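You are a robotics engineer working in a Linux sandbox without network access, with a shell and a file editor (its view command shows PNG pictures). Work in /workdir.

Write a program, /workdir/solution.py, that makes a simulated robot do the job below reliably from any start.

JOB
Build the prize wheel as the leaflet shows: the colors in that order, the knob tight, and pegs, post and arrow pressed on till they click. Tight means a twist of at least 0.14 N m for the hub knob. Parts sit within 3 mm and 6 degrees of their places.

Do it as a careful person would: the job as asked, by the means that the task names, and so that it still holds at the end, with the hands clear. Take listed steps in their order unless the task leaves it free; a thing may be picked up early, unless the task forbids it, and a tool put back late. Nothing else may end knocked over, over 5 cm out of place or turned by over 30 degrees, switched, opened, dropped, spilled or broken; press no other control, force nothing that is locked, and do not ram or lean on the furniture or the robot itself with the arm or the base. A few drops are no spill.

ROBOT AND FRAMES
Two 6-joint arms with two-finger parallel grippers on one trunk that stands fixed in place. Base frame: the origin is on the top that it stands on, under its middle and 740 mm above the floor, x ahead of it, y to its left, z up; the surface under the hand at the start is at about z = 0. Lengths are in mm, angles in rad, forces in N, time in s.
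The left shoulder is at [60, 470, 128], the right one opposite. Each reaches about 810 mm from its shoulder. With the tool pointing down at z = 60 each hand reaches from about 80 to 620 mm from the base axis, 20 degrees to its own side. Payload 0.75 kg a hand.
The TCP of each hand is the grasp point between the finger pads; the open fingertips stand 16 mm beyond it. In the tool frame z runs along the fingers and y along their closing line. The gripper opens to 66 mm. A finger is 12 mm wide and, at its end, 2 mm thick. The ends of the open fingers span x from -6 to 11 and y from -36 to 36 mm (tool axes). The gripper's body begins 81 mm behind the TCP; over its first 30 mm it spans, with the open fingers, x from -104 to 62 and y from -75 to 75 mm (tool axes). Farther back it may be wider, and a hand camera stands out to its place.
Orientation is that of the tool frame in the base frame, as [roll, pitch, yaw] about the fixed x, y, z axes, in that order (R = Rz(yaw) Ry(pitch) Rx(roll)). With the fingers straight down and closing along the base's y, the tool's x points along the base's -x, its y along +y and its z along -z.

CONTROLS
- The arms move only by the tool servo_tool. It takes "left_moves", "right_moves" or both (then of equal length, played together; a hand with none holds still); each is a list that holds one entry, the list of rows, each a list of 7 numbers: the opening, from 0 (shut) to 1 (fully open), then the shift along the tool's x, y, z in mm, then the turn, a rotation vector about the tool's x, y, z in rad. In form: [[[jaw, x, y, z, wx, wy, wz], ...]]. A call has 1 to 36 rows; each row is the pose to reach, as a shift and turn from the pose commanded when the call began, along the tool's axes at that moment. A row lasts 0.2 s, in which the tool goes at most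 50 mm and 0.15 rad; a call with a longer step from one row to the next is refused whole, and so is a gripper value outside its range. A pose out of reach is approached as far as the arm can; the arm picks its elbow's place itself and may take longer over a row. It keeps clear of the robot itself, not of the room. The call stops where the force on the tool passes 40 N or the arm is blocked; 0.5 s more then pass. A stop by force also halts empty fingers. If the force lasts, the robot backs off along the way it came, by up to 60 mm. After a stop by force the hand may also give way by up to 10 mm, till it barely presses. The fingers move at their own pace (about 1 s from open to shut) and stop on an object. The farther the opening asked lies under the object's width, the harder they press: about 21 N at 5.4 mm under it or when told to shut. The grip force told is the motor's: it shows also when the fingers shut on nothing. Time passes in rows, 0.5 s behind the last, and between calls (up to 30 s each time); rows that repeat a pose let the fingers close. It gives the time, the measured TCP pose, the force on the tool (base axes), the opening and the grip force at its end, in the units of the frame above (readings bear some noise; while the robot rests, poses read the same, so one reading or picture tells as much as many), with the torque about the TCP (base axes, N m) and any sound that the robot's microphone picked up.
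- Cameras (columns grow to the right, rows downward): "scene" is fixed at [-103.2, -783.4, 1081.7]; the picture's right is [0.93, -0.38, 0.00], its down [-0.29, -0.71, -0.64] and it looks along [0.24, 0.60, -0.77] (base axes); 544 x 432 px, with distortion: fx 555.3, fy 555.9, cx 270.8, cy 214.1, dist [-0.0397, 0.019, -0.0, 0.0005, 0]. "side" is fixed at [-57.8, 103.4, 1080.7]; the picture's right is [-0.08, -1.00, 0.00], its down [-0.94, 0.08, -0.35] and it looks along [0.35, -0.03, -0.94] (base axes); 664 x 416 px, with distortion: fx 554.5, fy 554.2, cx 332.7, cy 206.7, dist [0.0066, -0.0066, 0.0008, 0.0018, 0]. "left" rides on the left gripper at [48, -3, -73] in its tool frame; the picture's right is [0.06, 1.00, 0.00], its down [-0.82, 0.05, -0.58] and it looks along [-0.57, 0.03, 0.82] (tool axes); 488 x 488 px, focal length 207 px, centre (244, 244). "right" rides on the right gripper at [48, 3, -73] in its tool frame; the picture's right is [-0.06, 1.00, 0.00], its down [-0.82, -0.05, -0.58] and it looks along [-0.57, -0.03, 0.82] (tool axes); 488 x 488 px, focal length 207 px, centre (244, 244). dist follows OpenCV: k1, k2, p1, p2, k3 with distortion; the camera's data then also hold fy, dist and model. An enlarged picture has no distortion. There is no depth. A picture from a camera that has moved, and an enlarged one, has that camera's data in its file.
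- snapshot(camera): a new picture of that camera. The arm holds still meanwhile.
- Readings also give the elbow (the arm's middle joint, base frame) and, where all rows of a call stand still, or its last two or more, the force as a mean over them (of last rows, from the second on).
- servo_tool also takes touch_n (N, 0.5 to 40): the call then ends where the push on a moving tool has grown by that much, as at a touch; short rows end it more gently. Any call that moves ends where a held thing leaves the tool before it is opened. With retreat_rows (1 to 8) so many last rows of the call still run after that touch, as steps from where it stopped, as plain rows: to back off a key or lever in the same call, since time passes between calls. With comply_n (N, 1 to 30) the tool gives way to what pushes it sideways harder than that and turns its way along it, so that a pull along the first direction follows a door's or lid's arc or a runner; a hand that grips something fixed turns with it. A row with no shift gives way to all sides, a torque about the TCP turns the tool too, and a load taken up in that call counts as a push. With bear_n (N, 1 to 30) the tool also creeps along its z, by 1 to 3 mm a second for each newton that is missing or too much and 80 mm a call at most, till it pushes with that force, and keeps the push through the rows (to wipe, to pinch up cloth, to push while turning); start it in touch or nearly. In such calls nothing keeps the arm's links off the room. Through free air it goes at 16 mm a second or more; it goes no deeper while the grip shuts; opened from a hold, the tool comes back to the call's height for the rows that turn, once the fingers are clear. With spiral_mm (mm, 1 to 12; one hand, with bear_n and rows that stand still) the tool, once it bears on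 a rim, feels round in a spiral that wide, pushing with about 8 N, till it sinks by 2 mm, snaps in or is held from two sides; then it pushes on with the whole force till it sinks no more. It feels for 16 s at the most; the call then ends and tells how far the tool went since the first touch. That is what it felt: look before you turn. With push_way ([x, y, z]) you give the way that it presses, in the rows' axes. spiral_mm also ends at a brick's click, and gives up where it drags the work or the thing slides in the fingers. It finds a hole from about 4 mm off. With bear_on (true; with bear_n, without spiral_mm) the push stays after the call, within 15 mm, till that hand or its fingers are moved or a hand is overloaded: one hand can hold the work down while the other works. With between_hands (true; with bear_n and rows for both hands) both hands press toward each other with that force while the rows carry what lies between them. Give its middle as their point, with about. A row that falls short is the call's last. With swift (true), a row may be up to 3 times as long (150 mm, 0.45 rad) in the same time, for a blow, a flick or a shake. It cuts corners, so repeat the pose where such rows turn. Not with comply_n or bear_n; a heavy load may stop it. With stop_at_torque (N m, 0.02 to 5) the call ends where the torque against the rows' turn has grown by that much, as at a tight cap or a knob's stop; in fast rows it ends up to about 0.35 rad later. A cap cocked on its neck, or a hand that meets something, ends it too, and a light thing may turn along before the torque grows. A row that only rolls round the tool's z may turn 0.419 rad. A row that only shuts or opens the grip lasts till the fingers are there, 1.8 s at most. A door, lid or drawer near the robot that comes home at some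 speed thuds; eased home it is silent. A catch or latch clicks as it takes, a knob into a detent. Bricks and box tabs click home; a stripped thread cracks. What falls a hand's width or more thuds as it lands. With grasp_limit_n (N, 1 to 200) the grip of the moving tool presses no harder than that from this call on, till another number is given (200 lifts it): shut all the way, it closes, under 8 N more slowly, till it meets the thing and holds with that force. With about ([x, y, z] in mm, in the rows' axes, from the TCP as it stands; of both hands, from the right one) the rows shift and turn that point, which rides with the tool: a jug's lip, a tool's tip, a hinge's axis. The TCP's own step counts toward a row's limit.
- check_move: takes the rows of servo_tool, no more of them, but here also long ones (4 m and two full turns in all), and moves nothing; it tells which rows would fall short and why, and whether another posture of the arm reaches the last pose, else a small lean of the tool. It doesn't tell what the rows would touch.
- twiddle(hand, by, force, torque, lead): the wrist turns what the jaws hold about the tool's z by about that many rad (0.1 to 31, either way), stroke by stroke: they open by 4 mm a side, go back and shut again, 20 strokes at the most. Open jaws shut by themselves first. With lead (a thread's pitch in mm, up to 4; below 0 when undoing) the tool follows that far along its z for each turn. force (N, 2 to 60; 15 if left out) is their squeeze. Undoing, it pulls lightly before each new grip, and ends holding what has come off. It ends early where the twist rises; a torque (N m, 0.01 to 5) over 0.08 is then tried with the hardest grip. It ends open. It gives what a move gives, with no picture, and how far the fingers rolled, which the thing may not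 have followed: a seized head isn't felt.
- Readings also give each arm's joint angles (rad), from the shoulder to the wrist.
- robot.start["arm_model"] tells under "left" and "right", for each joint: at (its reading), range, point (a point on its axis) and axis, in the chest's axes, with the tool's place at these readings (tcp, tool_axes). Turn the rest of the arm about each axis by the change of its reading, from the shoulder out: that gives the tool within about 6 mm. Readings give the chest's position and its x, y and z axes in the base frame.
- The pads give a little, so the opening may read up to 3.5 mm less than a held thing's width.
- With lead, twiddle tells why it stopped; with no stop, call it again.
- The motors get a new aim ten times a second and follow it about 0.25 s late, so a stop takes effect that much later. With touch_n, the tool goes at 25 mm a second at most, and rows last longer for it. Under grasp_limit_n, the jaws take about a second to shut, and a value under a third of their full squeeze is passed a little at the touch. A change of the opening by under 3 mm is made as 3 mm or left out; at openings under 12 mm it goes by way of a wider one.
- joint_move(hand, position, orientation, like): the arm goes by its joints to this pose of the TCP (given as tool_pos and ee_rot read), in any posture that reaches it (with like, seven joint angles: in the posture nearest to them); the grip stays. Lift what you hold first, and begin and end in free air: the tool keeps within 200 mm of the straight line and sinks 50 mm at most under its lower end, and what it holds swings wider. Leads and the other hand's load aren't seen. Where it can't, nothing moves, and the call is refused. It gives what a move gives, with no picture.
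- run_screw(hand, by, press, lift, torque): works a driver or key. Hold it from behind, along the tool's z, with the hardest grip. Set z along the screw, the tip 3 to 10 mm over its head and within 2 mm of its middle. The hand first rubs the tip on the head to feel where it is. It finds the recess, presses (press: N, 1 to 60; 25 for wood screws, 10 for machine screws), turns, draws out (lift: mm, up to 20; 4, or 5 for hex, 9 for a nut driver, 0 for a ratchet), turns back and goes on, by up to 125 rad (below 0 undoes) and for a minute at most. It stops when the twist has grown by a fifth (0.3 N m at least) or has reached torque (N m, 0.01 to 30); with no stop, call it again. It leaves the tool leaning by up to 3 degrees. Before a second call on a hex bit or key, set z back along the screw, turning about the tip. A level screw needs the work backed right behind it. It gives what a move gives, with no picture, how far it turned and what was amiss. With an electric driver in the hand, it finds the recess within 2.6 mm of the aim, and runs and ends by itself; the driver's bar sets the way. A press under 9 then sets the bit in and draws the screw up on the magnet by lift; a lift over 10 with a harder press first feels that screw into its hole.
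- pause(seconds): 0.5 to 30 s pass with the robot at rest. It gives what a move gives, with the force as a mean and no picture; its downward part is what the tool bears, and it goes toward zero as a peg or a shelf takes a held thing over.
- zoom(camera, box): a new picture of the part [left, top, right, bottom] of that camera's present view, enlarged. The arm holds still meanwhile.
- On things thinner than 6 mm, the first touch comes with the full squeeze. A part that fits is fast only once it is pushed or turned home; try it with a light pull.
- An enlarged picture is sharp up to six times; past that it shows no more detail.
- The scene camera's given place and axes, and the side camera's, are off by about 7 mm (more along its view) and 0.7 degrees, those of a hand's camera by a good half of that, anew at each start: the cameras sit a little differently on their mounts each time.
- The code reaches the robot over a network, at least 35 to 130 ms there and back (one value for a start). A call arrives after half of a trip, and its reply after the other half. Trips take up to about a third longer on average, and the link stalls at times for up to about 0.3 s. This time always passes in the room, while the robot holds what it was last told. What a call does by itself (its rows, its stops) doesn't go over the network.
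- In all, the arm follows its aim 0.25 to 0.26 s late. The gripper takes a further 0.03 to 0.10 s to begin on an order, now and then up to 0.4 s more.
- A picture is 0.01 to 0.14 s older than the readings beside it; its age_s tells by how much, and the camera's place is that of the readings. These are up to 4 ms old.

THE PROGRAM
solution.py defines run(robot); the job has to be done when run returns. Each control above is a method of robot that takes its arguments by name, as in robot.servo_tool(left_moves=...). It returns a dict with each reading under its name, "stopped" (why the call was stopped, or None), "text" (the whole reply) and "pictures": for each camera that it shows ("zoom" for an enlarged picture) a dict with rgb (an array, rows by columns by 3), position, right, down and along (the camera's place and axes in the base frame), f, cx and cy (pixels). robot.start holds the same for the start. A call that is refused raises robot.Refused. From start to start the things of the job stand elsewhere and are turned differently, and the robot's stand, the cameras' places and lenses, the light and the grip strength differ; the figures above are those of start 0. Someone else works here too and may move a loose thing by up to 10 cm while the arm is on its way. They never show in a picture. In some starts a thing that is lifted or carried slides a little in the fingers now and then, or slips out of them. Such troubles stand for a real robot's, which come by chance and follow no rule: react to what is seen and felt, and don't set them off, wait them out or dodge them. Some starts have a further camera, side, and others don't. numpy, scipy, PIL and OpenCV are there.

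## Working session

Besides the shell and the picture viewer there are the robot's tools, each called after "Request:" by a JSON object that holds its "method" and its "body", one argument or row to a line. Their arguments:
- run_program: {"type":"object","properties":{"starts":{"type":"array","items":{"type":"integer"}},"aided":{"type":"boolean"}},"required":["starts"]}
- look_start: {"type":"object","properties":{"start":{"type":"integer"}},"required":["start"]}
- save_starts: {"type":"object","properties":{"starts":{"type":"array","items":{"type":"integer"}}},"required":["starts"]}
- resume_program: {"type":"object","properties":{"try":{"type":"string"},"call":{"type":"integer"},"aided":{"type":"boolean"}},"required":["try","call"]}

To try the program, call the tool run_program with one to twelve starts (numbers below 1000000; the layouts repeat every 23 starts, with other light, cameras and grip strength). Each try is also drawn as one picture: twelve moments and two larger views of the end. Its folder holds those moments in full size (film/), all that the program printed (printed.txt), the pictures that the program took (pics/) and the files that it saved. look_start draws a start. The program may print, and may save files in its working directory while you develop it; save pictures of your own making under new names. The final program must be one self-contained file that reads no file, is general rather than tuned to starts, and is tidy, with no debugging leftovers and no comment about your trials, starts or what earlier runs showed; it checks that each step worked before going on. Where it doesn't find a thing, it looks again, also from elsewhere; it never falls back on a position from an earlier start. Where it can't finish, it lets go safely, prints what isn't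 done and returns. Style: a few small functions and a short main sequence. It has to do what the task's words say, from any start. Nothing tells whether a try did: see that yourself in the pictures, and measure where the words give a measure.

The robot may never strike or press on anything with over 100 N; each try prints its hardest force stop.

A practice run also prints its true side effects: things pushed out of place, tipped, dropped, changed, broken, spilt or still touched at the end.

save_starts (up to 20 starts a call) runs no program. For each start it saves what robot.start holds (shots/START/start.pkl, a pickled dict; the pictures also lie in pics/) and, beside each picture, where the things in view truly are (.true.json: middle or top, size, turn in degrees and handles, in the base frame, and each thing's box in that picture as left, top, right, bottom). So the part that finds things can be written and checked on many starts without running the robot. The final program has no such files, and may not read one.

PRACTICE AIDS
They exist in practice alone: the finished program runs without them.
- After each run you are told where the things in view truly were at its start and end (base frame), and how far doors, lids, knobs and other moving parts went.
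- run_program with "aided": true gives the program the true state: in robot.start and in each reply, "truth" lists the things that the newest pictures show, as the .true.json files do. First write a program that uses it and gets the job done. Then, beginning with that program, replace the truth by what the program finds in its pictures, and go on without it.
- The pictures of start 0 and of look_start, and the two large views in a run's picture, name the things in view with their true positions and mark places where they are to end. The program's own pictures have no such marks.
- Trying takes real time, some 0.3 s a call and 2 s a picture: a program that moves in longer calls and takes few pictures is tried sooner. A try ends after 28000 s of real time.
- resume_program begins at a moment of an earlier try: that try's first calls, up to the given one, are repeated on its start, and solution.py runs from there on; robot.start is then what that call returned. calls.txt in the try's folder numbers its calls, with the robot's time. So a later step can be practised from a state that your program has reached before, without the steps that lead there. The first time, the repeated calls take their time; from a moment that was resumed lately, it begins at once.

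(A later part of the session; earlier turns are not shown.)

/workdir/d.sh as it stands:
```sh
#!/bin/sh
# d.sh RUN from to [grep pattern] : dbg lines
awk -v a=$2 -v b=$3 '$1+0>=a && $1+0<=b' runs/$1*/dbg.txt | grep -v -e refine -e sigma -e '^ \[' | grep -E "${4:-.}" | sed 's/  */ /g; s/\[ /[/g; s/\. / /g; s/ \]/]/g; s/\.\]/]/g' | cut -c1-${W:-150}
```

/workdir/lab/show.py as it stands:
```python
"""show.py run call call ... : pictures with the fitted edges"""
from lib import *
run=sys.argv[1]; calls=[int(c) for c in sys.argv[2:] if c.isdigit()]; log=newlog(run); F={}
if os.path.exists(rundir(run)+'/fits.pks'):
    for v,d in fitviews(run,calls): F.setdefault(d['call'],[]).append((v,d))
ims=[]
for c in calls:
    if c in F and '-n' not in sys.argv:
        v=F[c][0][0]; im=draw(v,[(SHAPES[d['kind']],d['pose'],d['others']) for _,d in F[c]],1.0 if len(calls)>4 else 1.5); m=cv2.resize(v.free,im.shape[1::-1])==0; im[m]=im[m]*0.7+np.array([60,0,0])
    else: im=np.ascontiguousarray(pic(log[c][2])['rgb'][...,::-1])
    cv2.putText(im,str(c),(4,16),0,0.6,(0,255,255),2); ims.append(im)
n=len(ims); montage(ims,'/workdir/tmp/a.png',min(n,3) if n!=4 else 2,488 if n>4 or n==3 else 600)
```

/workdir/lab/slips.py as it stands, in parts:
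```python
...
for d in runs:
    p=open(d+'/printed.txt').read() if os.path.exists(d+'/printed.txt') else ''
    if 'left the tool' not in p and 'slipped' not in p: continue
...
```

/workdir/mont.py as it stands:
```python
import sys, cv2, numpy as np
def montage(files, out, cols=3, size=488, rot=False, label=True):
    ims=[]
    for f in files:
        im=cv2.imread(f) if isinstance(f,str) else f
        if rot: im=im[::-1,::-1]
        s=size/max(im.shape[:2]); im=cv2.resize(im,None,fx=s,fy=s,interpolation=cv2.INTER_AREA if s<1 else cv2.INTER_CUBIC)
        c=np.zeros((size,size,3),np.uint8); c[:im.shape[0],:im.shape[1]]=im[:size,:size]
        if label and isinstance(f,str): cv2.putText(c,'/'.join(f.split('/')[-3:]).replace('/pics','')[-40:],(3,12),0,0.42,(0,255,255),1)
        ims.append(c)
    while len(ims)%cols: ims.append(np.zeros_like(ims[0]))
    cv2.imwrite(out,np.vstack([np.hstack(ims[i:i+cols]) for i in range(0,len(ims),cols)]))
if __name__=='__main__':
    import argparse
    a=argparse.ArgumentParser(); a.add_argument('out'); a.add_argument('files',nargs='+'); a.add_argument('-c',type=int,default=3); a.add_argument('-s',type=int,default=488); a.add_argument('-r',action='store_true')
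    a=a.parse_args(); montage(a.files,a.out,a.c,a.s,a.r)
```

View /workdir/runs/053_start102/film.png

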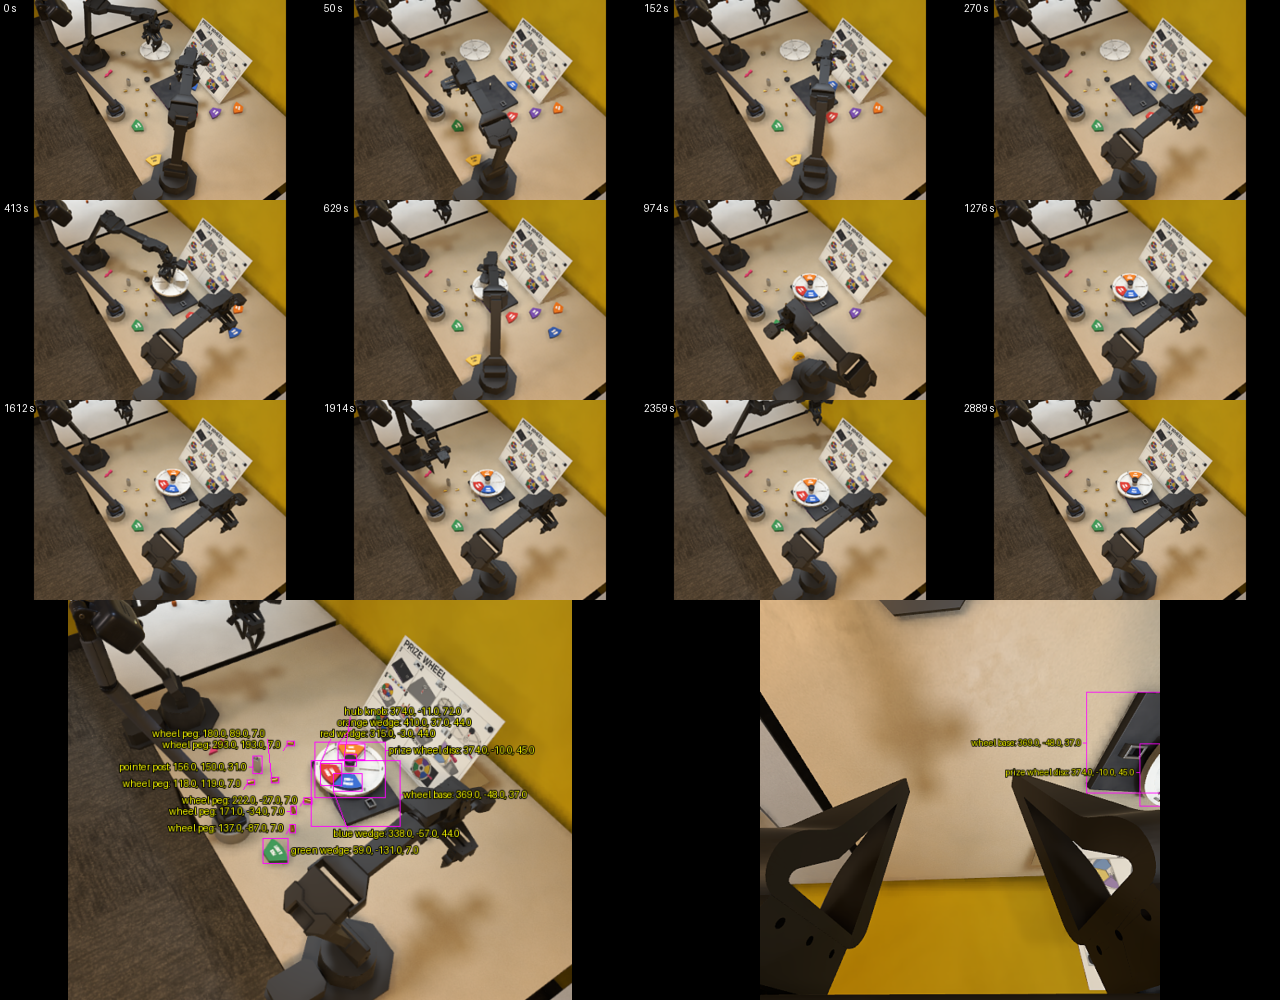

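View /workdir/runs/053_start111/film.png

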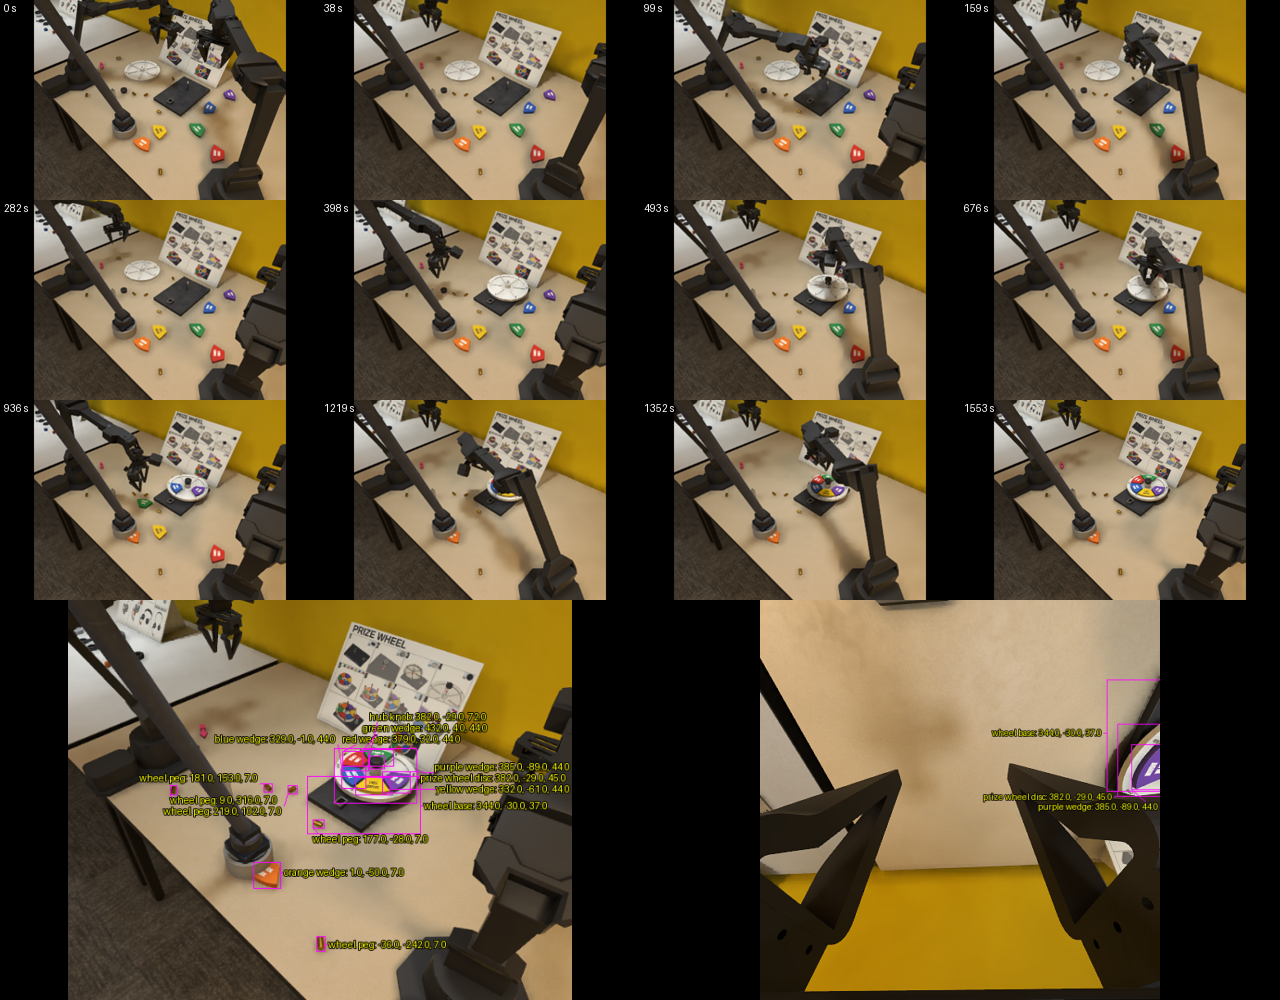

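```bash
cd /workdir && W=200 ./d.sh 053_start111 0 560 "orange|RELAY" ; cat src/g_room.py; cd lab && python3 show.py 053_start111 558 579 && cp ../tmp/a.png ../tmp/b.png && python3 show.py 053_start102 509 539 616
```

```text
 77 base(345,-31)1.00 disc(354,275)0.95 purple wedge(508,-204)1.00 blue wedge(357,-186)0.99 orange wedge(4,-107)0.98 green wedge(214,-221)0.97 yellow wedge(95,-112)0.97 red wedge(165,-350)0.96 arrow(2
 143 plan knob left 9 3.6 ('RELAY', array([150., 30]))
 367 plan orange wedge right 101 8.3 ('RELAY', array([465 , -330.05]))
 370 examine orange wedge 163 1.0 [0.01 -0.99 0.26 -0 0 0]
 373 examine orange wedge 26 0.16 [-2.58 0.59 -0.3 0 -0 -0.07]
 378 found again? orange wedge [4.59 -108.52] [0.55 -51.27 6.88] 0.92
 380 examine orange wedge 144 0.7 [0.54 -1.14 0.03 0 0 -0.01]
 382 examine orange wedge 140 0.68 [0.08 0.11 -0.03 -0 0 0]
 382 TROUBLE there is no room for the orange wedge
 403 examine orange wedge 151 0.74 [0.18 0.05 0.02 0 -0 -0]
 403 plan green wedge right 36 6.1 ('RELAY', array([165.04, 60.02]))
 505 plan red wedge right 11 5.4 ('RELAY', array([120.04, 75.03]))
 558 examine orange wedge 143 0.7 [0.05 0.01 -0.16 -0 0 0]
 558 TROUBLE there is no room for the orange wedge


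# ---------------------------------------------------------------- keeping the arms clear

def surface(low, high, step=14):
    """Points on the faces of a box."""
    axes = [np.linspace(a, b, int((b - a) / step) + 2) for a, b in zip(low, high)]
    grid = np.stack(np.meshgrid(*axes), -1).reshape(-1, 3)
    return grid[(np.isclose(grid, low) | np.isclose(grid, high)).any(1)]


def finger_skin():
    sections, points = np.array(FINGER)[::-1], []
    for z in 16 - np.linspace(0, 97 ** 0.7, 24) ** (1 / 0.7):
        x0, x1, y0, y1 = (np.interp(z, sections[:, 0], column) for column in sections.T[1:])
        points += [(x, y, z) for x in np.linspace(x0, x1, 9) for y in (y0, y1)]
    return np.array(points)


def leaflet_steps(width):
    return [Prism(box(10, width, (x, 0)), -3, 0) for x in range(5, 301, 10)]


SKIN = finger_skin()
BODY = np.concatenate([surface((-25, -76, -111), (25, 76, -81)), surface((-104, -40, -111), (0, 40, -81)),
                       surface((-135, -40, -165), (0, 40, -111)), surface((25, -22, -100), (68, 22, -60)),
                       surface((-32, -36, -230), (32, 36, -111))])
EASY = np.array([[-2.6, -1.5, 0.36, -2.0, 0.3, -2.9], [2.6, 1.17, 2.95, 2.0, 2.12, 2.9]])
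SAFE_HEIGHT, BENT = 110.0, 0.75


def finger_points(opening):
    half = SKIN + Y * opening / 2
    return np.r_[half, half * (1, -1, 1)]


def strain(arm, q):
    """A cost for joint angles near their limits, or so stretched that friction reads as a large force; infinite beyond."""
    low, high = np.clip(EASY, *arm.model.limits)
    spare = -1 if q is None else np.minimum(q - low, (high - q) * (1, 3, 1, 1, 1.5, 1))
    if np.min(spare) < 0:
        return np.inf
    return 3 * np.clip(0.45 - spare, 0, None).sum() + 6 * max(0.85 - q[2], 0) + 0.3 * abs(q[3]) + 0.1 * abs(q[5])


def within_reach(arm, tool, bend):
    """The joint angles for a pose that is drawn toward the shoulder till the elbow bends so far, and tilted as needed."""
    wrist = apply(inv(arm.model.foot()) @ tool, -Z * (HAND + arm.model.longer)) - shoulder(arm.name)
    span = (norm(UPPER) + FORE) * np.cos((bend + arm.model.errors[2] - np.arctan2(UPPER[0], UPPER[2])) / 2)
    pull = max(1 - np.sqrt(max(span ** 2 - wrist[2] ** 2, 0)) / norm(wrist[:2]), 0)
    q = arm.model.joints(pose(-wrist * (pull, pull, 0)) @ tool)
    return None if q is None else np.minimum(q, [np.inf] * 4 + [min(EASY[1, 4], arm.model.limits[1, 4]), np.inf])


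def column(arm, tool, step=12):
    """The joint angles on the way up from a pose, straight at first, till the hand and its load are at a safe height."""
    lowest = apply(tool, np.r_[finger_points(OPEN), BODY, arm.load])[:, 2].min()
    height, clear = max(SAFE_HEIGHT - lowest, 1), arm.model.joints(raised(tool, 15))
    bend = np.clip(0 if clear is None else clear[2], EASY[0, 2] + 0.02, BENT)
    return [within_reach(arm, raised(tool, height * share), bend) for share in eased(int(height / step) + 2)]


class Room:
    """The heights of all that stands on the table, grown sideways by several margins."""

    CORNER, SIZE = np.array([-350, -850]), (1250, 1700)

    def __init__(self, solids):
        pieces = [apply(where, prism.points) for shape, where in solids for prism in shape if prism.hides]
        self.heights = np.zeros(self.SIZE, np.int16)
        for points in sorted(pieces, key=lambda points: points[:, 2].max()):
            hull = cv2.convexHull((points[:, :2] - self.CORNER)[:, ::-1].round().astype(np.int32))
            cv2.fillConvexPoly(self.heights, hull, int(round(points[:, 2].max())))
        self.grown = {margin: cv2.dilate(self.heights, np.ones((2 * margin + 1,) * 2)) for margin in (0, 3, 7, 18)}

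    def cells(self, points):
        return tuple(np.clip((points[:, :2] - self.CORNER).round().astype(int), 0, np.array(self.SIZE) - 1).T)

    def spare(self, points, margin):
        return (points[:, 2] - self.grown[margin][self.cells(points)]).min()

    def cost(self, arm, q, opening, passing=False):
        """What speaks against a posture; infinite where the arm would touch something."""
        if strain(arm, q) == np.inf and not (passing and q is not None):
            return np.inf
        tool = arm.model.tool(q)
        elbow = apply(pose(shoulder(arm.name), Z * q[0]) @ pose(turn=Y * q[1]), UPPER)
        body = np.r_[apply(tool, BODY), np.linspace(apply(tool, -Z * HAND), elbow, 12) - Z * 35]
        fingers = apply(tool, np.r_[finger_points(opening), arm.load] if passing else finger_points(opening))
        if self.spare(fingers, 0) < 0.5 or self.spare(body, 7) < 4:
            return np.inf
        cost = 1.0 * (self.spare(body, 18) < 12)
        if passing:
            return cost + 2.0 * (self.spare(fingers, 18) < 12)
        return cost + strain(arm, q) + 2.0 * (self.spare(fingers, 3) < 0.5) + 0.5 * (self.spare(fingers, 7) < 0.5)

    def approach_cost(self, arm, tool, opening, rise):
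        """The cost of a pose that is approached from above, in a straight line over the last so many mm."""
        q = arm.model.joints(tool)
        cost = self.cost(arm, q, opening)
        if cost < np.inf:
            cost += max(strain(arm, arm.model.joints(raised(tool, rise))) - strain(arm, q), 0)
        if cost < np.inf and strain(arm, arm.model.joints(raised(tool, SAFE_HEIGHT))) > 2.5:
            cost += 0.2 * max(self.cost(arm, q, opening) for q in column(arm, tool, step=30))
        return cost

    def route(self, arm, start, end):
        """The best path of joint angles between two postures at a safe height; None where none is free."""
        def drawn_in(q):
            tool = arm.model.tool(q)
            wrist = (apply(tool, -Z * HAND) - shoulder(arm.name)) * (1, 1, 0)
            return arm.model.joints(pose(wrist * (290 / norm(wrist) - 1) + Z * 30) @ tool)

        first, last, middle = drawn_in(start), drawn_in(end), (start + end) / 2 - np.eye(6)[1] * 0.15
        best, outward = (np.inf, None), np.eye(6)[0] * 0.3 * SIDE[arm.name]
        for vias in ([], [middle], [first], [last], [first, last], [start + outward, end + outward]):
            stops = [start, *(via for via in vias if via is not None), end]
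            path = [q for a, b in zip(stops, stops[1:]) for q in joint_line(arm.name, a, b, 30)]
            cost = sum(self.cost(arm, q, arm.width, True) for q in path[1:-1]) + 0.5 * len(vias)
            best = min(best, (cost, path), key=cheapest)
            if cost < 1.5:
                break
        return best[1]

    def free_spots(self, radius):
        """Places on the table with so much free room around them."""
        room = cv2.distanceTransform((self.heights == 0).astype(np.uint8), cv2.DIST_L2, 3)
        spots = np.array([(x, y) for x in range(60, 480, 15) for y in range(-420, 421, 15)])
        spare = room[self.cells(spots)] - radius
        return spots[spare > 0], spare[spare > 0]
```

View /workdir/tmp/b.png

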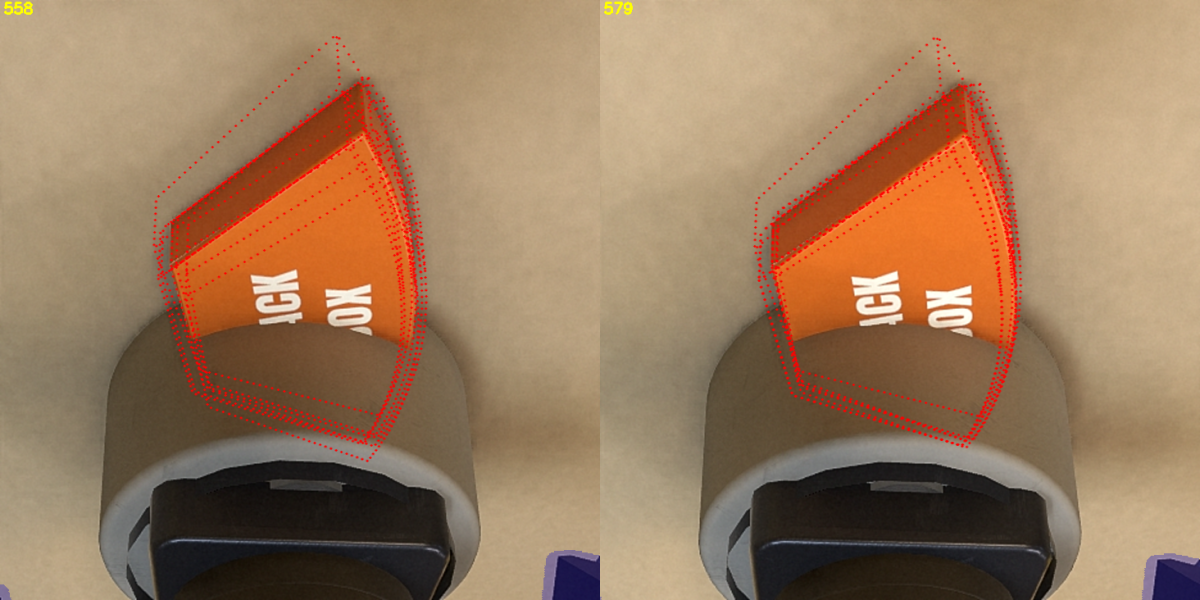

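View /workdir/tmp/a.png

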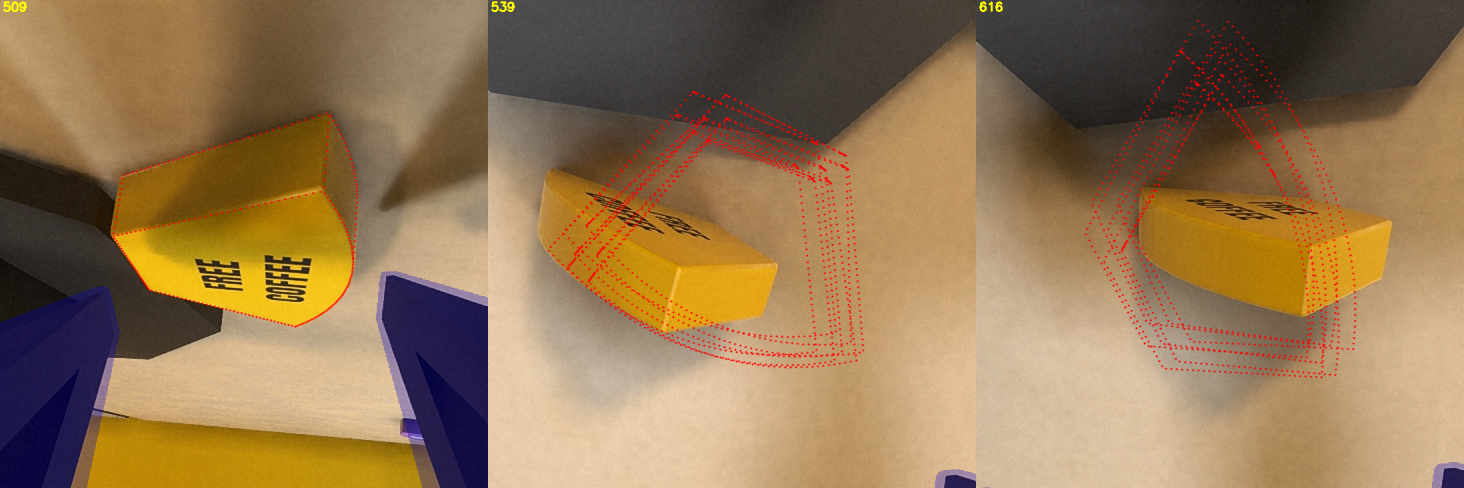

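```bash
cd /workdir && cat src/b_shapes.py src/f_find.py
```

```text
# ---------------------------------------------------------------- the shapes of the parts

class Prism:
    """An outline drawn up from one height to another. A hole shows only its mouth, a rounded top only its far edge."""

    def __init__(self, outline, low, high, hole=False, top=True, foot=True, rounded=False):
        self.corners, self.low, self.high = np.array(outline, float), low, high
        self.hole, self.hides, self.top, self.foot, self.rounded = hole, not hole, top, foot, rounded
        sides = np.roll(self.corners, -1, 0) - self.corners
        self.lengths = norm(sides)
        self.ways = sides / self.lengths[:, None]
        self.normals = self.ways[:, ::-1] * [1, -1]
        self.sharp = (self.ways * np.roll(self.ways, 1, 0)).sum(1) < 0.8

    @property
    def points(self):
        return np.concatenate([np.insert(self.corners, 2, z, 1) for z in (self.low, self.high)])

    def edges(self, eye, step):
        facing = ((eye[:2] - self.corners) * self.normals).sum(1) > 0
        ends = np.r_[0, np.cumsum(self.lengths)]
        count = max(12, int(ends[-1] / step))
        run = (np.arange(count) + 0.5) * ends[-1] / count
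        side = np.searchsorted(ends, run) - 1
        rim = self.corners[side] + self.ways[side] * (run - ends[side])[:, None]
        wall = facing[side] & (not self.hole)
        top = (~wall if self.rounded else wall | (eye[2] > self.high)) & self.top
        bottom = (wall & self.foot) | (eye[2] < self.low)
        points = [np.insert(rim[top], 2, self.high, 1), np.insert(rim[bottom], 2, self.low, 1)]
        ways = [np.insert(self.ways[side][shown], 2, 0, 1) for shown in (top, bottom)]
        count = 0 if self.hole else int((self.high - self.low) / step)
        heights = self.low + (np.arange(count) + 0.5) * (self.high - self.low) / max(count, 1)
        for corner in self.corners[(facing != np.roll(facing, 1)) | (facing & self.sharp)]:
            points.append(np.c_[np.tile(corner, (count, 1)), heights])
            ways.append(np.tile(Z, (count, 1)))
        return np.concatenate(points), np.concatenate(ways)

    def depths(self, points):
        """How far the points lie outside each face."""
        return np.c_[points[:, :2] @ self.normals.T - (self.normals * self.corners).sum(1),
                     points[:, 2] - self.high, self.low - points[:, 2]]

    def blocks(self, eye, points):
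        near = self.depths(points) + 0.25
        change = self.depths(eye[None]) + 0.25 - near
        crossing = -near / np.where(abs(change) < 1e-9, 1e-9, change)
        return np.where(change < 0, crossing, 0).max(1).clip(0) < np.where(change >= 0, crossing, 1).min(1).clip(None, 1)


def ring(radius, count, phase=0.0):
    angles = phase + np.arange(count) * 2 * np.pi / count
    return np.c_[np.cos(angles), np.sin(angles)] * radius


def circle(radius, centre=(0, 0)):
    return ring(radius, 96 if radius > 50 else 40) + centre


def box(length, width, centre=(0, 0)):
    return np.array([[1, -1], [1, 1], [-1, 1], [-1, -1]]) * [length / 2, width / 2] + centre


def mouth(radius, height, centre=(0, 0)):
    return Prism(circle(radius, centre), height, height, hole=True)


def turned(outline, angle):
    return np.asarray(outline) @ pose(turn=Z * angle)[:2, :2].T


class Dome:
    """The rounded end of a body of revolution, given as (radius, height) pairs."""
    hides = False

    def __init__(self, profile):
        self.points = np.concatenate([np.insert(circle(radius), 2, z, 1) for radius, z in profile])
        self.foot = profile[0][1]

    def edges(self, eye, step):
        rays = self.points - eye
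        axes = np.linalg.svd(rays.mean(0)[None])[2]
        seen = rays @ axes[1:].T / (rays @ axes[:1].T)
        hull = self.points[cv2.convexHull(seen.astype(np.float32), returnPoints=False)[:, 0]]
        ways = np.roll(hull, -1, 0) - hull
        middles = hull + ways / 2
        keep = (middles[:, 2] > self.foot + 0.01) | ((middles * (eye - middles))[:, :2].sum(1) < 0) & (eye[2] > self.foot)
        return middles[keep], ways[keep] / norm(ways[keep])[:, None]


def wedge_outline():
    arc = np.linspace(-0.496, 0.496, 13)
    return np.r_[[[33.4, -16.6]], np.c_[np.cos(arc), np.sin(arc)] * 84.5, [[33.4, 16.6]]] - (WEDGE_RADIUS, 0)


SIXTH = np.pi / 3
PLATE_CORNER, PLATE_TOP, AXLE, SOCKET = np.array([122.5, 85, 1]), 18.0, (-37.7, 0), (94.8, 0)
POCKET_FLOOR, RIM_TOP, STUDS, WEDGE_RADIUS = 7.2, 12.0, ring(94, 6), 59.0
SHAPES = {
    "base": [Prism(box(*2 * PLATE_CORNER[:2]), 3.5, PLATE_TOP, foot=False),
             Prism(circle(5, AXLE), PLATE_TOP, 61), Prism(circle(4, AXLE), 61, 72.3, foot=False),
             Prism(box(28.6, 22.4, SOCKET), PLATE_TOP, 32.7), Prism(box(21.2, 15.4, SOCKET), PLATE_TOP, 32.7, hole=True)],
    "bearing": [Prism(circle(16), 0, 12), mouth(6.8, 12)],
    "disc": [Prism(circle(102), 0.4, 10.5, top=False), mouth(102, RIM_TOP), mouth(86, 10.5),
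             Prism(circle(15), POCKET_FLOOR, 30.2, foot=False), mouth(5.3, 30.2),
             *(Prism(turned(box(56, 3.4, (58, 0)), k * SIXTH), POCKET_FLOOR, 11.6, foot=False) for k in range(6)),
             *(Prism(circle(2.5, stud), RIM_TOP, 21.4, foot=False) for stud in STUDS), *(mouth(1.9, 22.3, stud) for stud in STUDS)],
    "knob": [Prism(ring(16.3 + 0.45 * np.cos(np.arange(96) * np.pi / 4)[:, None], 96), 8.3, 19.6, rounded=True),
             Prism(circle(10.3), 0, 8.3, foot=False)],
    "wedge": [Prism(wedge_outline(), 0, 14)],
    "peg": [Prism(circle(6.55), 0, 19, top=False), Dome([(6.55, 19), (6.3, 19.9), (5.6, 20.7), (3.6, 22)]), mouth(3.2, 0)],
    "post": [Prism(box(19.3, 13.8), 0, 54.5), Prism(box(7.5, 4.8), 54.5, 62.5, foot=False)],
    "arrow": [Prism(box(21.7, 15.7), 0, 12.4), Prism(box(18.4, 9, (20, 0)), 0, 8),
              Prism([[29.2, -12], [56, 0], [29.2, 12]], 0, 8.2)],
    "leaflet": [Prism(box(301, 424, (150.5, 0)), -3, 0, foot=False), mouth(35, 0, (48, -90))]}
# of the parts that are nearly round: their round outline, and the angle after which the rest repeats
ROUND_PARTS = {"disc": (SHAPES["disc"][:5], SIXTH), "knob": ([Prism(circle(16.3), 8.3, 19.6, rounded=True)], SIXTH / 2)}
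WHEEL = [Prism(circle(102, AXLE), 0, 60), Prism(circle(17, AXLE), 0, 82)]
LYING = pose((-11, 0, 6.5), Y * np.pi / 2)
LEANING = pose((0, 0, 4.5), -Y * np.pi / 3)
FINGER = [(16, -1.4, 8.3, 0, 2), (-38, -27, 22, 4.5, 23), (-51, -33, 31, 5.5, 27), (-62, -25, 24, 6, 27), (-81, -25, 24, 6, 30)]


def finger_pieces(width):
    """Convex pieces of both fingers in the tool frame. FINGER lists sections: z, x from and to, y from and to."""
    return [np.array([(x, side * (width / 2 + y), z) for z, *spans in sections for x in spans[:2] for y in spans[2:]])
            for side in (1, -1) for sections in zip(FINGER, FINGER[1:])]


# ---------------------------------------------------------------- finding things on the table

HUES = {"red": 357, "orange": 22, "yellow": 47, "green": 138, "blue": 218, "purple": 268}
PINK, BRASS = 343, 40
TABLE = np.array([[-40.0, -600], [680, 600]])
MAST = [Prism(circle(54), 0, 70), Prism(circle(36), 70, 150), Prism(circle(22), 150, 900)]
ARM_FOOT = [Prism(circle(104), 0, 30), Prism(circle(80), 30, 150), Prism(circle(50), 150, 300)]
WALL = [Prism(box(20, 1500, (790, 0)), 0, 900)]
FIXTURES = [(MAST + WALL, np.eye(4)), *((ARM_FOOT, flat(*shoulder(name)[:2])) for name in SIDE)]
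# how a kind lies on the table, the usual way first: its pose, the height of its outline, the period of its turn, a step of that
RESTS = {"base": [(np.eye(4), PLATE_TOP, 2 * np.pi, 0.07)], "disc": [(np.eye(4), RIM_TOP, SIXTH, 0.07)],
         "wedge": [(np.eye(4), 14, 2 * np.pi, 0.15)], "arrow": [(np.eye(4), 9, 2 * np.pi, 0.15)],
         "knob": [(np.eye(4), 20, 1, 1)], "bearing": [(np.eye(4), 12, 1, 1)],
         "peg": [(LYING, 6.5, np.pi, 0.27), (np.eye(4), 20, 1, 1)],
         "post": [(np.eye(4), 54.5, np.pi, 0.27), (flat(-31, 0, np.pi / 2, 6.9) @ pose(turn=X * np.pi / 2), 13.8, np.pi, 0.15),
                  (pose((-31, 0, 9.65), Y * np.pi / 2), 19.3, np.pi, 0.15)]}


def usual_rest(kind):
    return RESTS[kind][0][0]


def rest_of(kind, where):
    """The way of lying that is nearest to a pose."""
    return max((rest for rest, *_ in RESTS[kind]), key=lambda rest: rest[2, :3] @ where[2, :3])


class Thing:
    """A part. Once it is mounted on a parent, its place counts in that parent's frame."""

    def __init__(self, kind, where, rest=None):
        self.kind, self.shape, self.place, self.rest = kind, SHAPES[kind], where, rest
        self.parent = self.colour = self.hue = self.seat = None
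        self.tight = self.in_the_way = False
        self.share, self.thread, self.tries, self.troubles, self.shunned = 1.0, 0.0, 0, 0, []

    def __str__(self):
        return f"{self.colour} {self.kind}" if self.colour else self.kind

    @property
    def pose(self):
        return self.parent.pose @ self.place if self.parent else self.place

    @pose.setter
    def pose(self, where):
        self.place = inv(self.parent.pose) @ where if self.parent else where

    @property
    def levelled(self):
        """Its pose, set truly on the table unless it lies on something else."""
        if self.rest is None:
            return self.pose
        where = self.pose @ inv(self.rest)
        return flat(*where[:2, 3], yaw_of(where)) @ self.rest

    @property
    def solid(self):
        return self.shape, self.pose

    @property
    def middle(self):
        return apply(self.pose, extent(self.kind)[0])


def extent(kind):
    """The middle of a kind's shape, and its length from corner to corner."""
    points = np.concatenate([prism.points for prism in SHAPES[kind]])
    return (points.min(0) + points.max(0)) / 2, norm(points.max(0) - points.min(0))


def hue_gap(hue, other):
    return abs(wrap(hue - other, 360))


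def same_hue(hue, other):
    """Whether two hues may be of one thing; a shadow shifts the cool ones more."""
    return hue_gap(hue, other) < (20 if hue_gap(other, 20) < 45 else 36)


def tint(views, thing):
    """The hue, saturation and brightness of a thing, as medians over the views; what is nearly black counts as grey."""
    prism = thing.shape[0]
    points = prism.points if thing.kind == "peg" else prism.points[len(prism.corners):]
    points = apply(thing.pose, np.concatenate([points.mean(0) + (points - points.mean(0)) * k for k in (0.6, 0.75)]))
    colours = np.concatenate([view.colours(points) for view in views] + [np.zeros((1, 3))])
    hue, saturation, value = cv2.cvtColor(np.median(colours, 0).astype(np.float32)[None, None] / 255, cv2.COLOR_RGB2HSV)[0, 0]
    return hue, saturation * min(value / 0.3, 1), value


def looks_right(views, thing):
    hue, saturation, value = tint(views, thing)
    if not thing.colour:
        thing.hue = hue
    return {"wedge": same_hue(hue, thing.hue) and saturation > (0.5 if hue_gap(hue, 35) < 25 else 0.2),
            "arrow": hue_gap(hue, PINK) < 24 and saturation > 0.3,
            "peg": hue_gap(hue, BRASS) < 14 and saturation > 0.5, "knob": value < 0.45 and saturation < 0.5,
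            "base": value < 0.6 and saturation < 0.4}.get(thing.kind, saturation < 0.65)


def name_colours(wedges):
    misses = [[hue_gap(wedge.hue, hue) ** 2 for hue in HUES.values()] for wedge in wedges]
    for row, column in zip(*optimize.linear_sum_assignment(misses)):
        wedges[row].colour = list(HUES)[column]


def near(views, point, most=4):
    """The closest views that show a point."""
    shown = [view for view in views if view.sees(point[None])[0] and norm(point - view.eye) < 2.2 * view.eye[2] + 60]
    return sorted(shown, key=lambda view: norm(point - view.eye) / view.focal)[:most]


def edge_map(views, pieces, grid, cell):
    """The views' edges on a level grid, outside some convex pieces: strength and doubled direction, as a complex number."""
    total, cover = np.zeros(grid.shape[:2], np.complex64), np.zeros(grid.shape[:2], np.float32)
    for view in views:
        mask = view.free.copy()
        for points in pieces:
            view.cover(mask, points, 2)
        pixels, distance = view.pixel(grid), norm(grid - view.eye)
        seen = cv2.erode(view.sample(mask, pixels, cv2.BORDER_CONSTANT), np.ones((3, 3))) * (distance < 2.2 * view.eye[2] + 60)
        level = cv2.GaussianBlur(view.sample(view.smooth, pixels), (0, 0), 0.7)
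        tensor = ((cv2.Sobel(level, -1, 0, 1) + 1j * cv2.Sobel(level, -1, 1, 0)) ** 2).sum(2) / 64
        floor = (7 * np.minimum(cell * view.focal / distance, 1.5)) ** 2
        weight = seen * (300 / distance) ** 3
        total += tensor / (abs(tensor) + floor) * weight
        cover += weight
    return total / (cover + 0.05)


def likely_places(views, kind, solids, area, count, cell, way=0, level=0):
    """The poses in an area where the outline of a kind, lying one of its ways at a level, matches the views' edges best."""
    rest, height, period, step = RESTS[kind][way]
    grid = np.stack([*np.meshgrid(*(np.arange(a, b, cell) for a, b in area.T), indexing="ij")], -1)
    grid = np.insert(grid, 2, height + level, -1).astype(np.float32)
    pieces = [apply(where, prism.points) for shape, where in solids for prism in shape]
    edges = edge_map(views, [points for points in pieces if points[:, 2].max() > level + 6], grid, cell)
    parts = [cv2.GaussianBlur(np.ascontiguousarray(part), (0, 0), 0.8) for part in (edges.real, edges.imag)]
    points, ways = (np.concatenate(a) for a in zip(*(p.edges(apply(inv(rest), Z * 3000), cell / 2) for p in SHAPES[kind])))
    points, ways = apply(rest, points), ways @ rest[:3, :3].T
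    keep = (abs(points[:, 2] - height) < 5) & (norm(ways[:, :2]) > 0.3)
    points, ways, half = points[keep, :2], ways[keep, :2], int(norm(points[:, :2]).max() / cell) + 2
    yaws, scores = np.arange(0, period, step), []
    for yaw in yaws:
        kernel = np.zeros((2 * half + 1,) * 2, np.complex64)
        across = turned(ways, yaw + np.pi / 2) @ [1, 1j]
        np.add.at(kernel, tuple((turned(points, yaw) / cell + half).round().astype(int).T), (across / abs(across)) ** 2)
        scores.append(sum(cv2.filter2D(part, -1, np.ascontiguousarray(k), borderType=cv2.BORDER_CONSTANT)
                          for part, k in zip(parts, (kernel.real, kernel.imag))).astype(np.float16))
    best, which = np.max(scores, 0).astype(np.float32), np.argmax(scores, 0)
    peaks = np.argwhere((best == ndimage.maximum_filter(best, int(14 / cell) | 1)) & (best > 0.12 * len(points)))
    peaks = sorted(map(tuple, peaks), key=lambda peak: -best[peak])[:count]
    return [flat(*grid[peak][:2], yaws[which[peak]], level) @ rest for peak in peaks]


def shows_hole(views, where):
    """Whether the dark bore of a peg is seen where this pose has it."""
    bore = apply(where, np.insert(ring(1.6, 8), 2, 0, 1))
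    return any((view.colours(bore).max(1) < 30).any() for view in views if apply(inv(where), view.eye)[2] < 0)


def turned_round(kind, where):
    middle = apply(where, extent(kind)[0])
    return pose(middle, Z * np.pi) @ pose(-middle) @ where


def right_way_round(view, where, before):
    """A lying peg's pose with its round end where the outline and the bore show it; in doubt, where it was before."""
    def merit(way):
        return view.contrast(apply(way, points)) + 0.03 * shows_hole([view], way) + 0.005 * way[:3, 2] @ before[:3, 2]

    points = np.concatenate([prism.points for prism in SHAPES["peg"]])
    return max((way @ pose(Z * shift) for way in (where, turned_round("peg", where)) for shift in np.arange(-3, 3.1, 0.2)), key=merit)


def settle(views, kind, guess, solids, slack, reach):
    """The best fit of a kind near a guess; a base, or a peg or post that lies, is also tried the other way round.

    False fits tend to hide behind other things, so hidden edges beyond a quarter count as missed."""
    ways = [guess] + [turned_round(kind, guess)] * int(kind == "base" or (kind in ("peg", "post") and guess[2, 2] < 0.5))
    solids = [solid for solid in solids if norm(solid[1][:2, 3] - guess[:2, 3]) < 260]
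    best = max((fit_part(views, kind, way, slack, reach, solids) for way in ways),
               key=lambda result: result.share + 0.1 * shows_hole(views, result.pose) if kind == "peg" else result.merit())
    if kind == "peg" and len(views) == 1 and len(ways) == 2:
        best = fit(views, SHAPES[kind], right_way_round(views[0], best.pose, guess), (1, 1, 0.05, 0.002, 0.002, 0.05), 1, solids)
    edges = sum(len(visible_edges(view, SHAPES[kind], best.pose)[0]) for view in views if kind != "base")
    return Fit(best.pose, best.info, best.count, max(best.total, 0.75 * edges))


def search(views, kind, solids, count, area=TABLE, least=0.6, way=0, level=0):
    """Up to count things of a kind that the views show apart from the known solids, the surest first."""
    found = []
    for guess in likely_places(views, kind, solids, area, count + 14, 3.0 if kind in ("base", "disc") else 1.5, way, level):
        thing = Thing(kind, guess, None if level else RESTS[kind][way][0])
        close = near(views, thing.middle)
        if close and looks_right(close, thing):
            result = settle(close, kind, guess, solids, (3, 3, 3, 0.1, 0.1, 0.15) if level else (3, 3, 0.3, 0.002, 0.002, 0.15), 3)
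            thing.pose, thing.share = result.pose, result.share
            if result.share > least and result.count >= 12:
                found.append(thing)
    kept = []
    for thing in sorted(found, key=lambda thing: -thing.share):
        if all(norm(thing.middle - other.middle) > 12 for other in kept):
            kept.append(thing)
    return kept[:count]


def colour_wheels(view):
    """Rings of six patches of the wedges' colours in a picture, each as the patches' pixels by colour."""
    hue, saturation, value = cv2.split(cv2.cvtColor(view.rgb.astype(np.float32) / 255, cv2.COLOR_RGB2HSV))
    nearest = np.argmin([hue_gap(hue, h) for h in HUES.values()], 0)
    patches = []
    for k, colour in enumerate(HUES):
        vivid = (saturation > (0.62 if colour in ("orange", "yellow") else 0.35)) & (value > 0.15) & (view.free > 0)
        mask = cv2.morphologyEx((vivid & (nearest == k)).astype(np.uint8), cv2.MORPH_OPEN, np.ones((3, 3)))
        _, _, stats, centres = cv2.connectedComponentsWithStats(mask)
        patches.append(centres[1:][stats[1:, 4] > 15] + 0.5)
    for seed in patches[3] if all(map(len, patches)) else ():
        spots = np.tile(seed, (6, 1))
        for _ in range(2):
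            spots = np.array([found[norm(found - spots.mean(0)).argmin()] for found in patches])
        order = np.argsort(np.arctan2(*(spots - spots.mean(0)).T[::-1]))
        wheel = spots[order] - spots.mean(0)
        if norm(wheel + np.roll(wheel, 3, 0)).max() < 0.3 * norm(wheel).mean():
            yield {list(HUES)[k]: spots[k] for k in order}


def find_leaflet(views):
    """The leaflet, and the angle of each colour on its wheel "from above", counted from the side of the arrow."""
    centre = np.array([48.0, -90, 0])
    options = []
    for view in views:
        for wheel in colour_wheels(view):
            pixels = np.array(list(wheel.values()))
            spot = view.on_level(pixels.mean(0), apply(LEANING, centre)[2])
            rays = view.on_level(pixels, 0) - view.eye
            for yaw in np.arange(-0.8, 0.81, 0.04):
                sheet = flat(0, 0, yaw) @ LEANING
                sheet[:3, 3] = spot - sheet[:3, :3] @ centre
                hits = view.eye + rays * ((spot - view.eye) @ sheet[:3, 2] / (rays @ sheet[:3, 2]))[:, None]
                spokes = (apply(inv(sheet), hits) - centre) @ [1j, -1, 0]
                options.append((abs(spokes - 20 * np.exp(1j * (wrap(-np.angle(spokes) + SIXTH / 2, SIXTH) + np.angle(spokes)))).mean(),
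                                sheet, dict(zip(wheel, np.angle(spokes)))))
    for miss, sheet, angles in sorted(options, key=cheapest)[:12:3]:
        result = fit(near(views, apply(sheet, (100, 0, 0)), 8), SHAPES["leaflet"], sheet, (12, 12, 1, 0.003, 0.003, 0.1), 25)
        if miss < 2.5 and result.share > 0.6:
            return Thing("leaflet", result.pose), angles
    return None, None
```

```bash
cd /workdir && grep -H "left the tool" runs/*/printed.txt | sed 's/: the .* arm stopped.*//' | awk -F: '{print $1, $2}' | sed 's#runs/##; s#/printed.txt##' | awk '{print $1, $(NF-1), $NF}' | column -c 200; ls runs | wc -l; cat lab/lib.py | head -40
```

```text
133
"""offline helpers: loads src as one namespace"""
import sys, glob, pickle, os
sys.path.insert(0,'/workdir')
for _f in sorted(glob.glob('/workdir/src/*.py')):
    exec(compile(open(_f).read(),_f,'exec'),globals())
from mont import montage
_V=View
class View(_V):
    def __init__(s,picture,arm,width=None):
        if width is None: return _V.__init__(s,picture,arm)
        import types
        axes=np.array([picture["right"],picture["down"],picture["along"]]).T; cam=pose(picture["position"],Rotation.from_matrix(axes).as_rotvec())
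        _V.__init__(s,picture,types.SimpleNamespace(name=arm,width=width,q=backward(arm,cam@inv(CAMERA[arm])),model=Model(arm))); s.camera=cam; s.free[:]=1
np.set_printoptions(precision=3, suppress=True, linewidth=200)
def draw(view, items, scale=2, crop=None, col=(0,0,255)):
    im=cv2.resize(np.ascontiguousarray(view.rgb[...,::-1]),None,fx=scale,fy=scale,interpolation=cv2.INTER_CUBIC)
    P=[]
    for shape,where,*o in items:
        p,_=visible_edges(view,shape,where,*o)
        if not len(p): continue
        px=view.pixel(apply(where,p))*scale; P.append(px)
        for u in px: cv2.circle(im,tuple(np.int32((u-0.5)*16)),14,col,-1,cv2.LINE_AA,4)
    if crop and P:
        P=np.concatenate(P); c=(P.min(0)+P.max(0))/2; h=(P.max(0)-P.min(0)).max()/2+crop
        im=cv2.getRectSubPix(im,(int(2*h),int(2*h)),tuple(c))
    return im
def runlog(run):
    return pickle.load(open(glob.glob('/workdir/runs/%s*/log.pkl'%run)[0],'rb'))
def views_of(log):
    out=[]; last=log[0][2]
    for k,(m,a,r) in enumerate(log):
        if m in('snapshot','zoom'):
            n=a['camera']; v=View(r['pictures']['zoom' if m=='zoom' else n],n,last[n+'_gripper_width']); v.call=k; v.zoom=m=='zoom'; v.truth=r.get('truth')
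            out.append(v)
        elif 'left_tool_pos' in r: last=r
    return out
def bgr(v): return np.ascontiguousarray(v.rgb[...,::-1])
def dbg(*a): print('   ',*a)
def stream(path):
    with open(path,'rb') as f:bash: column: command not found
```

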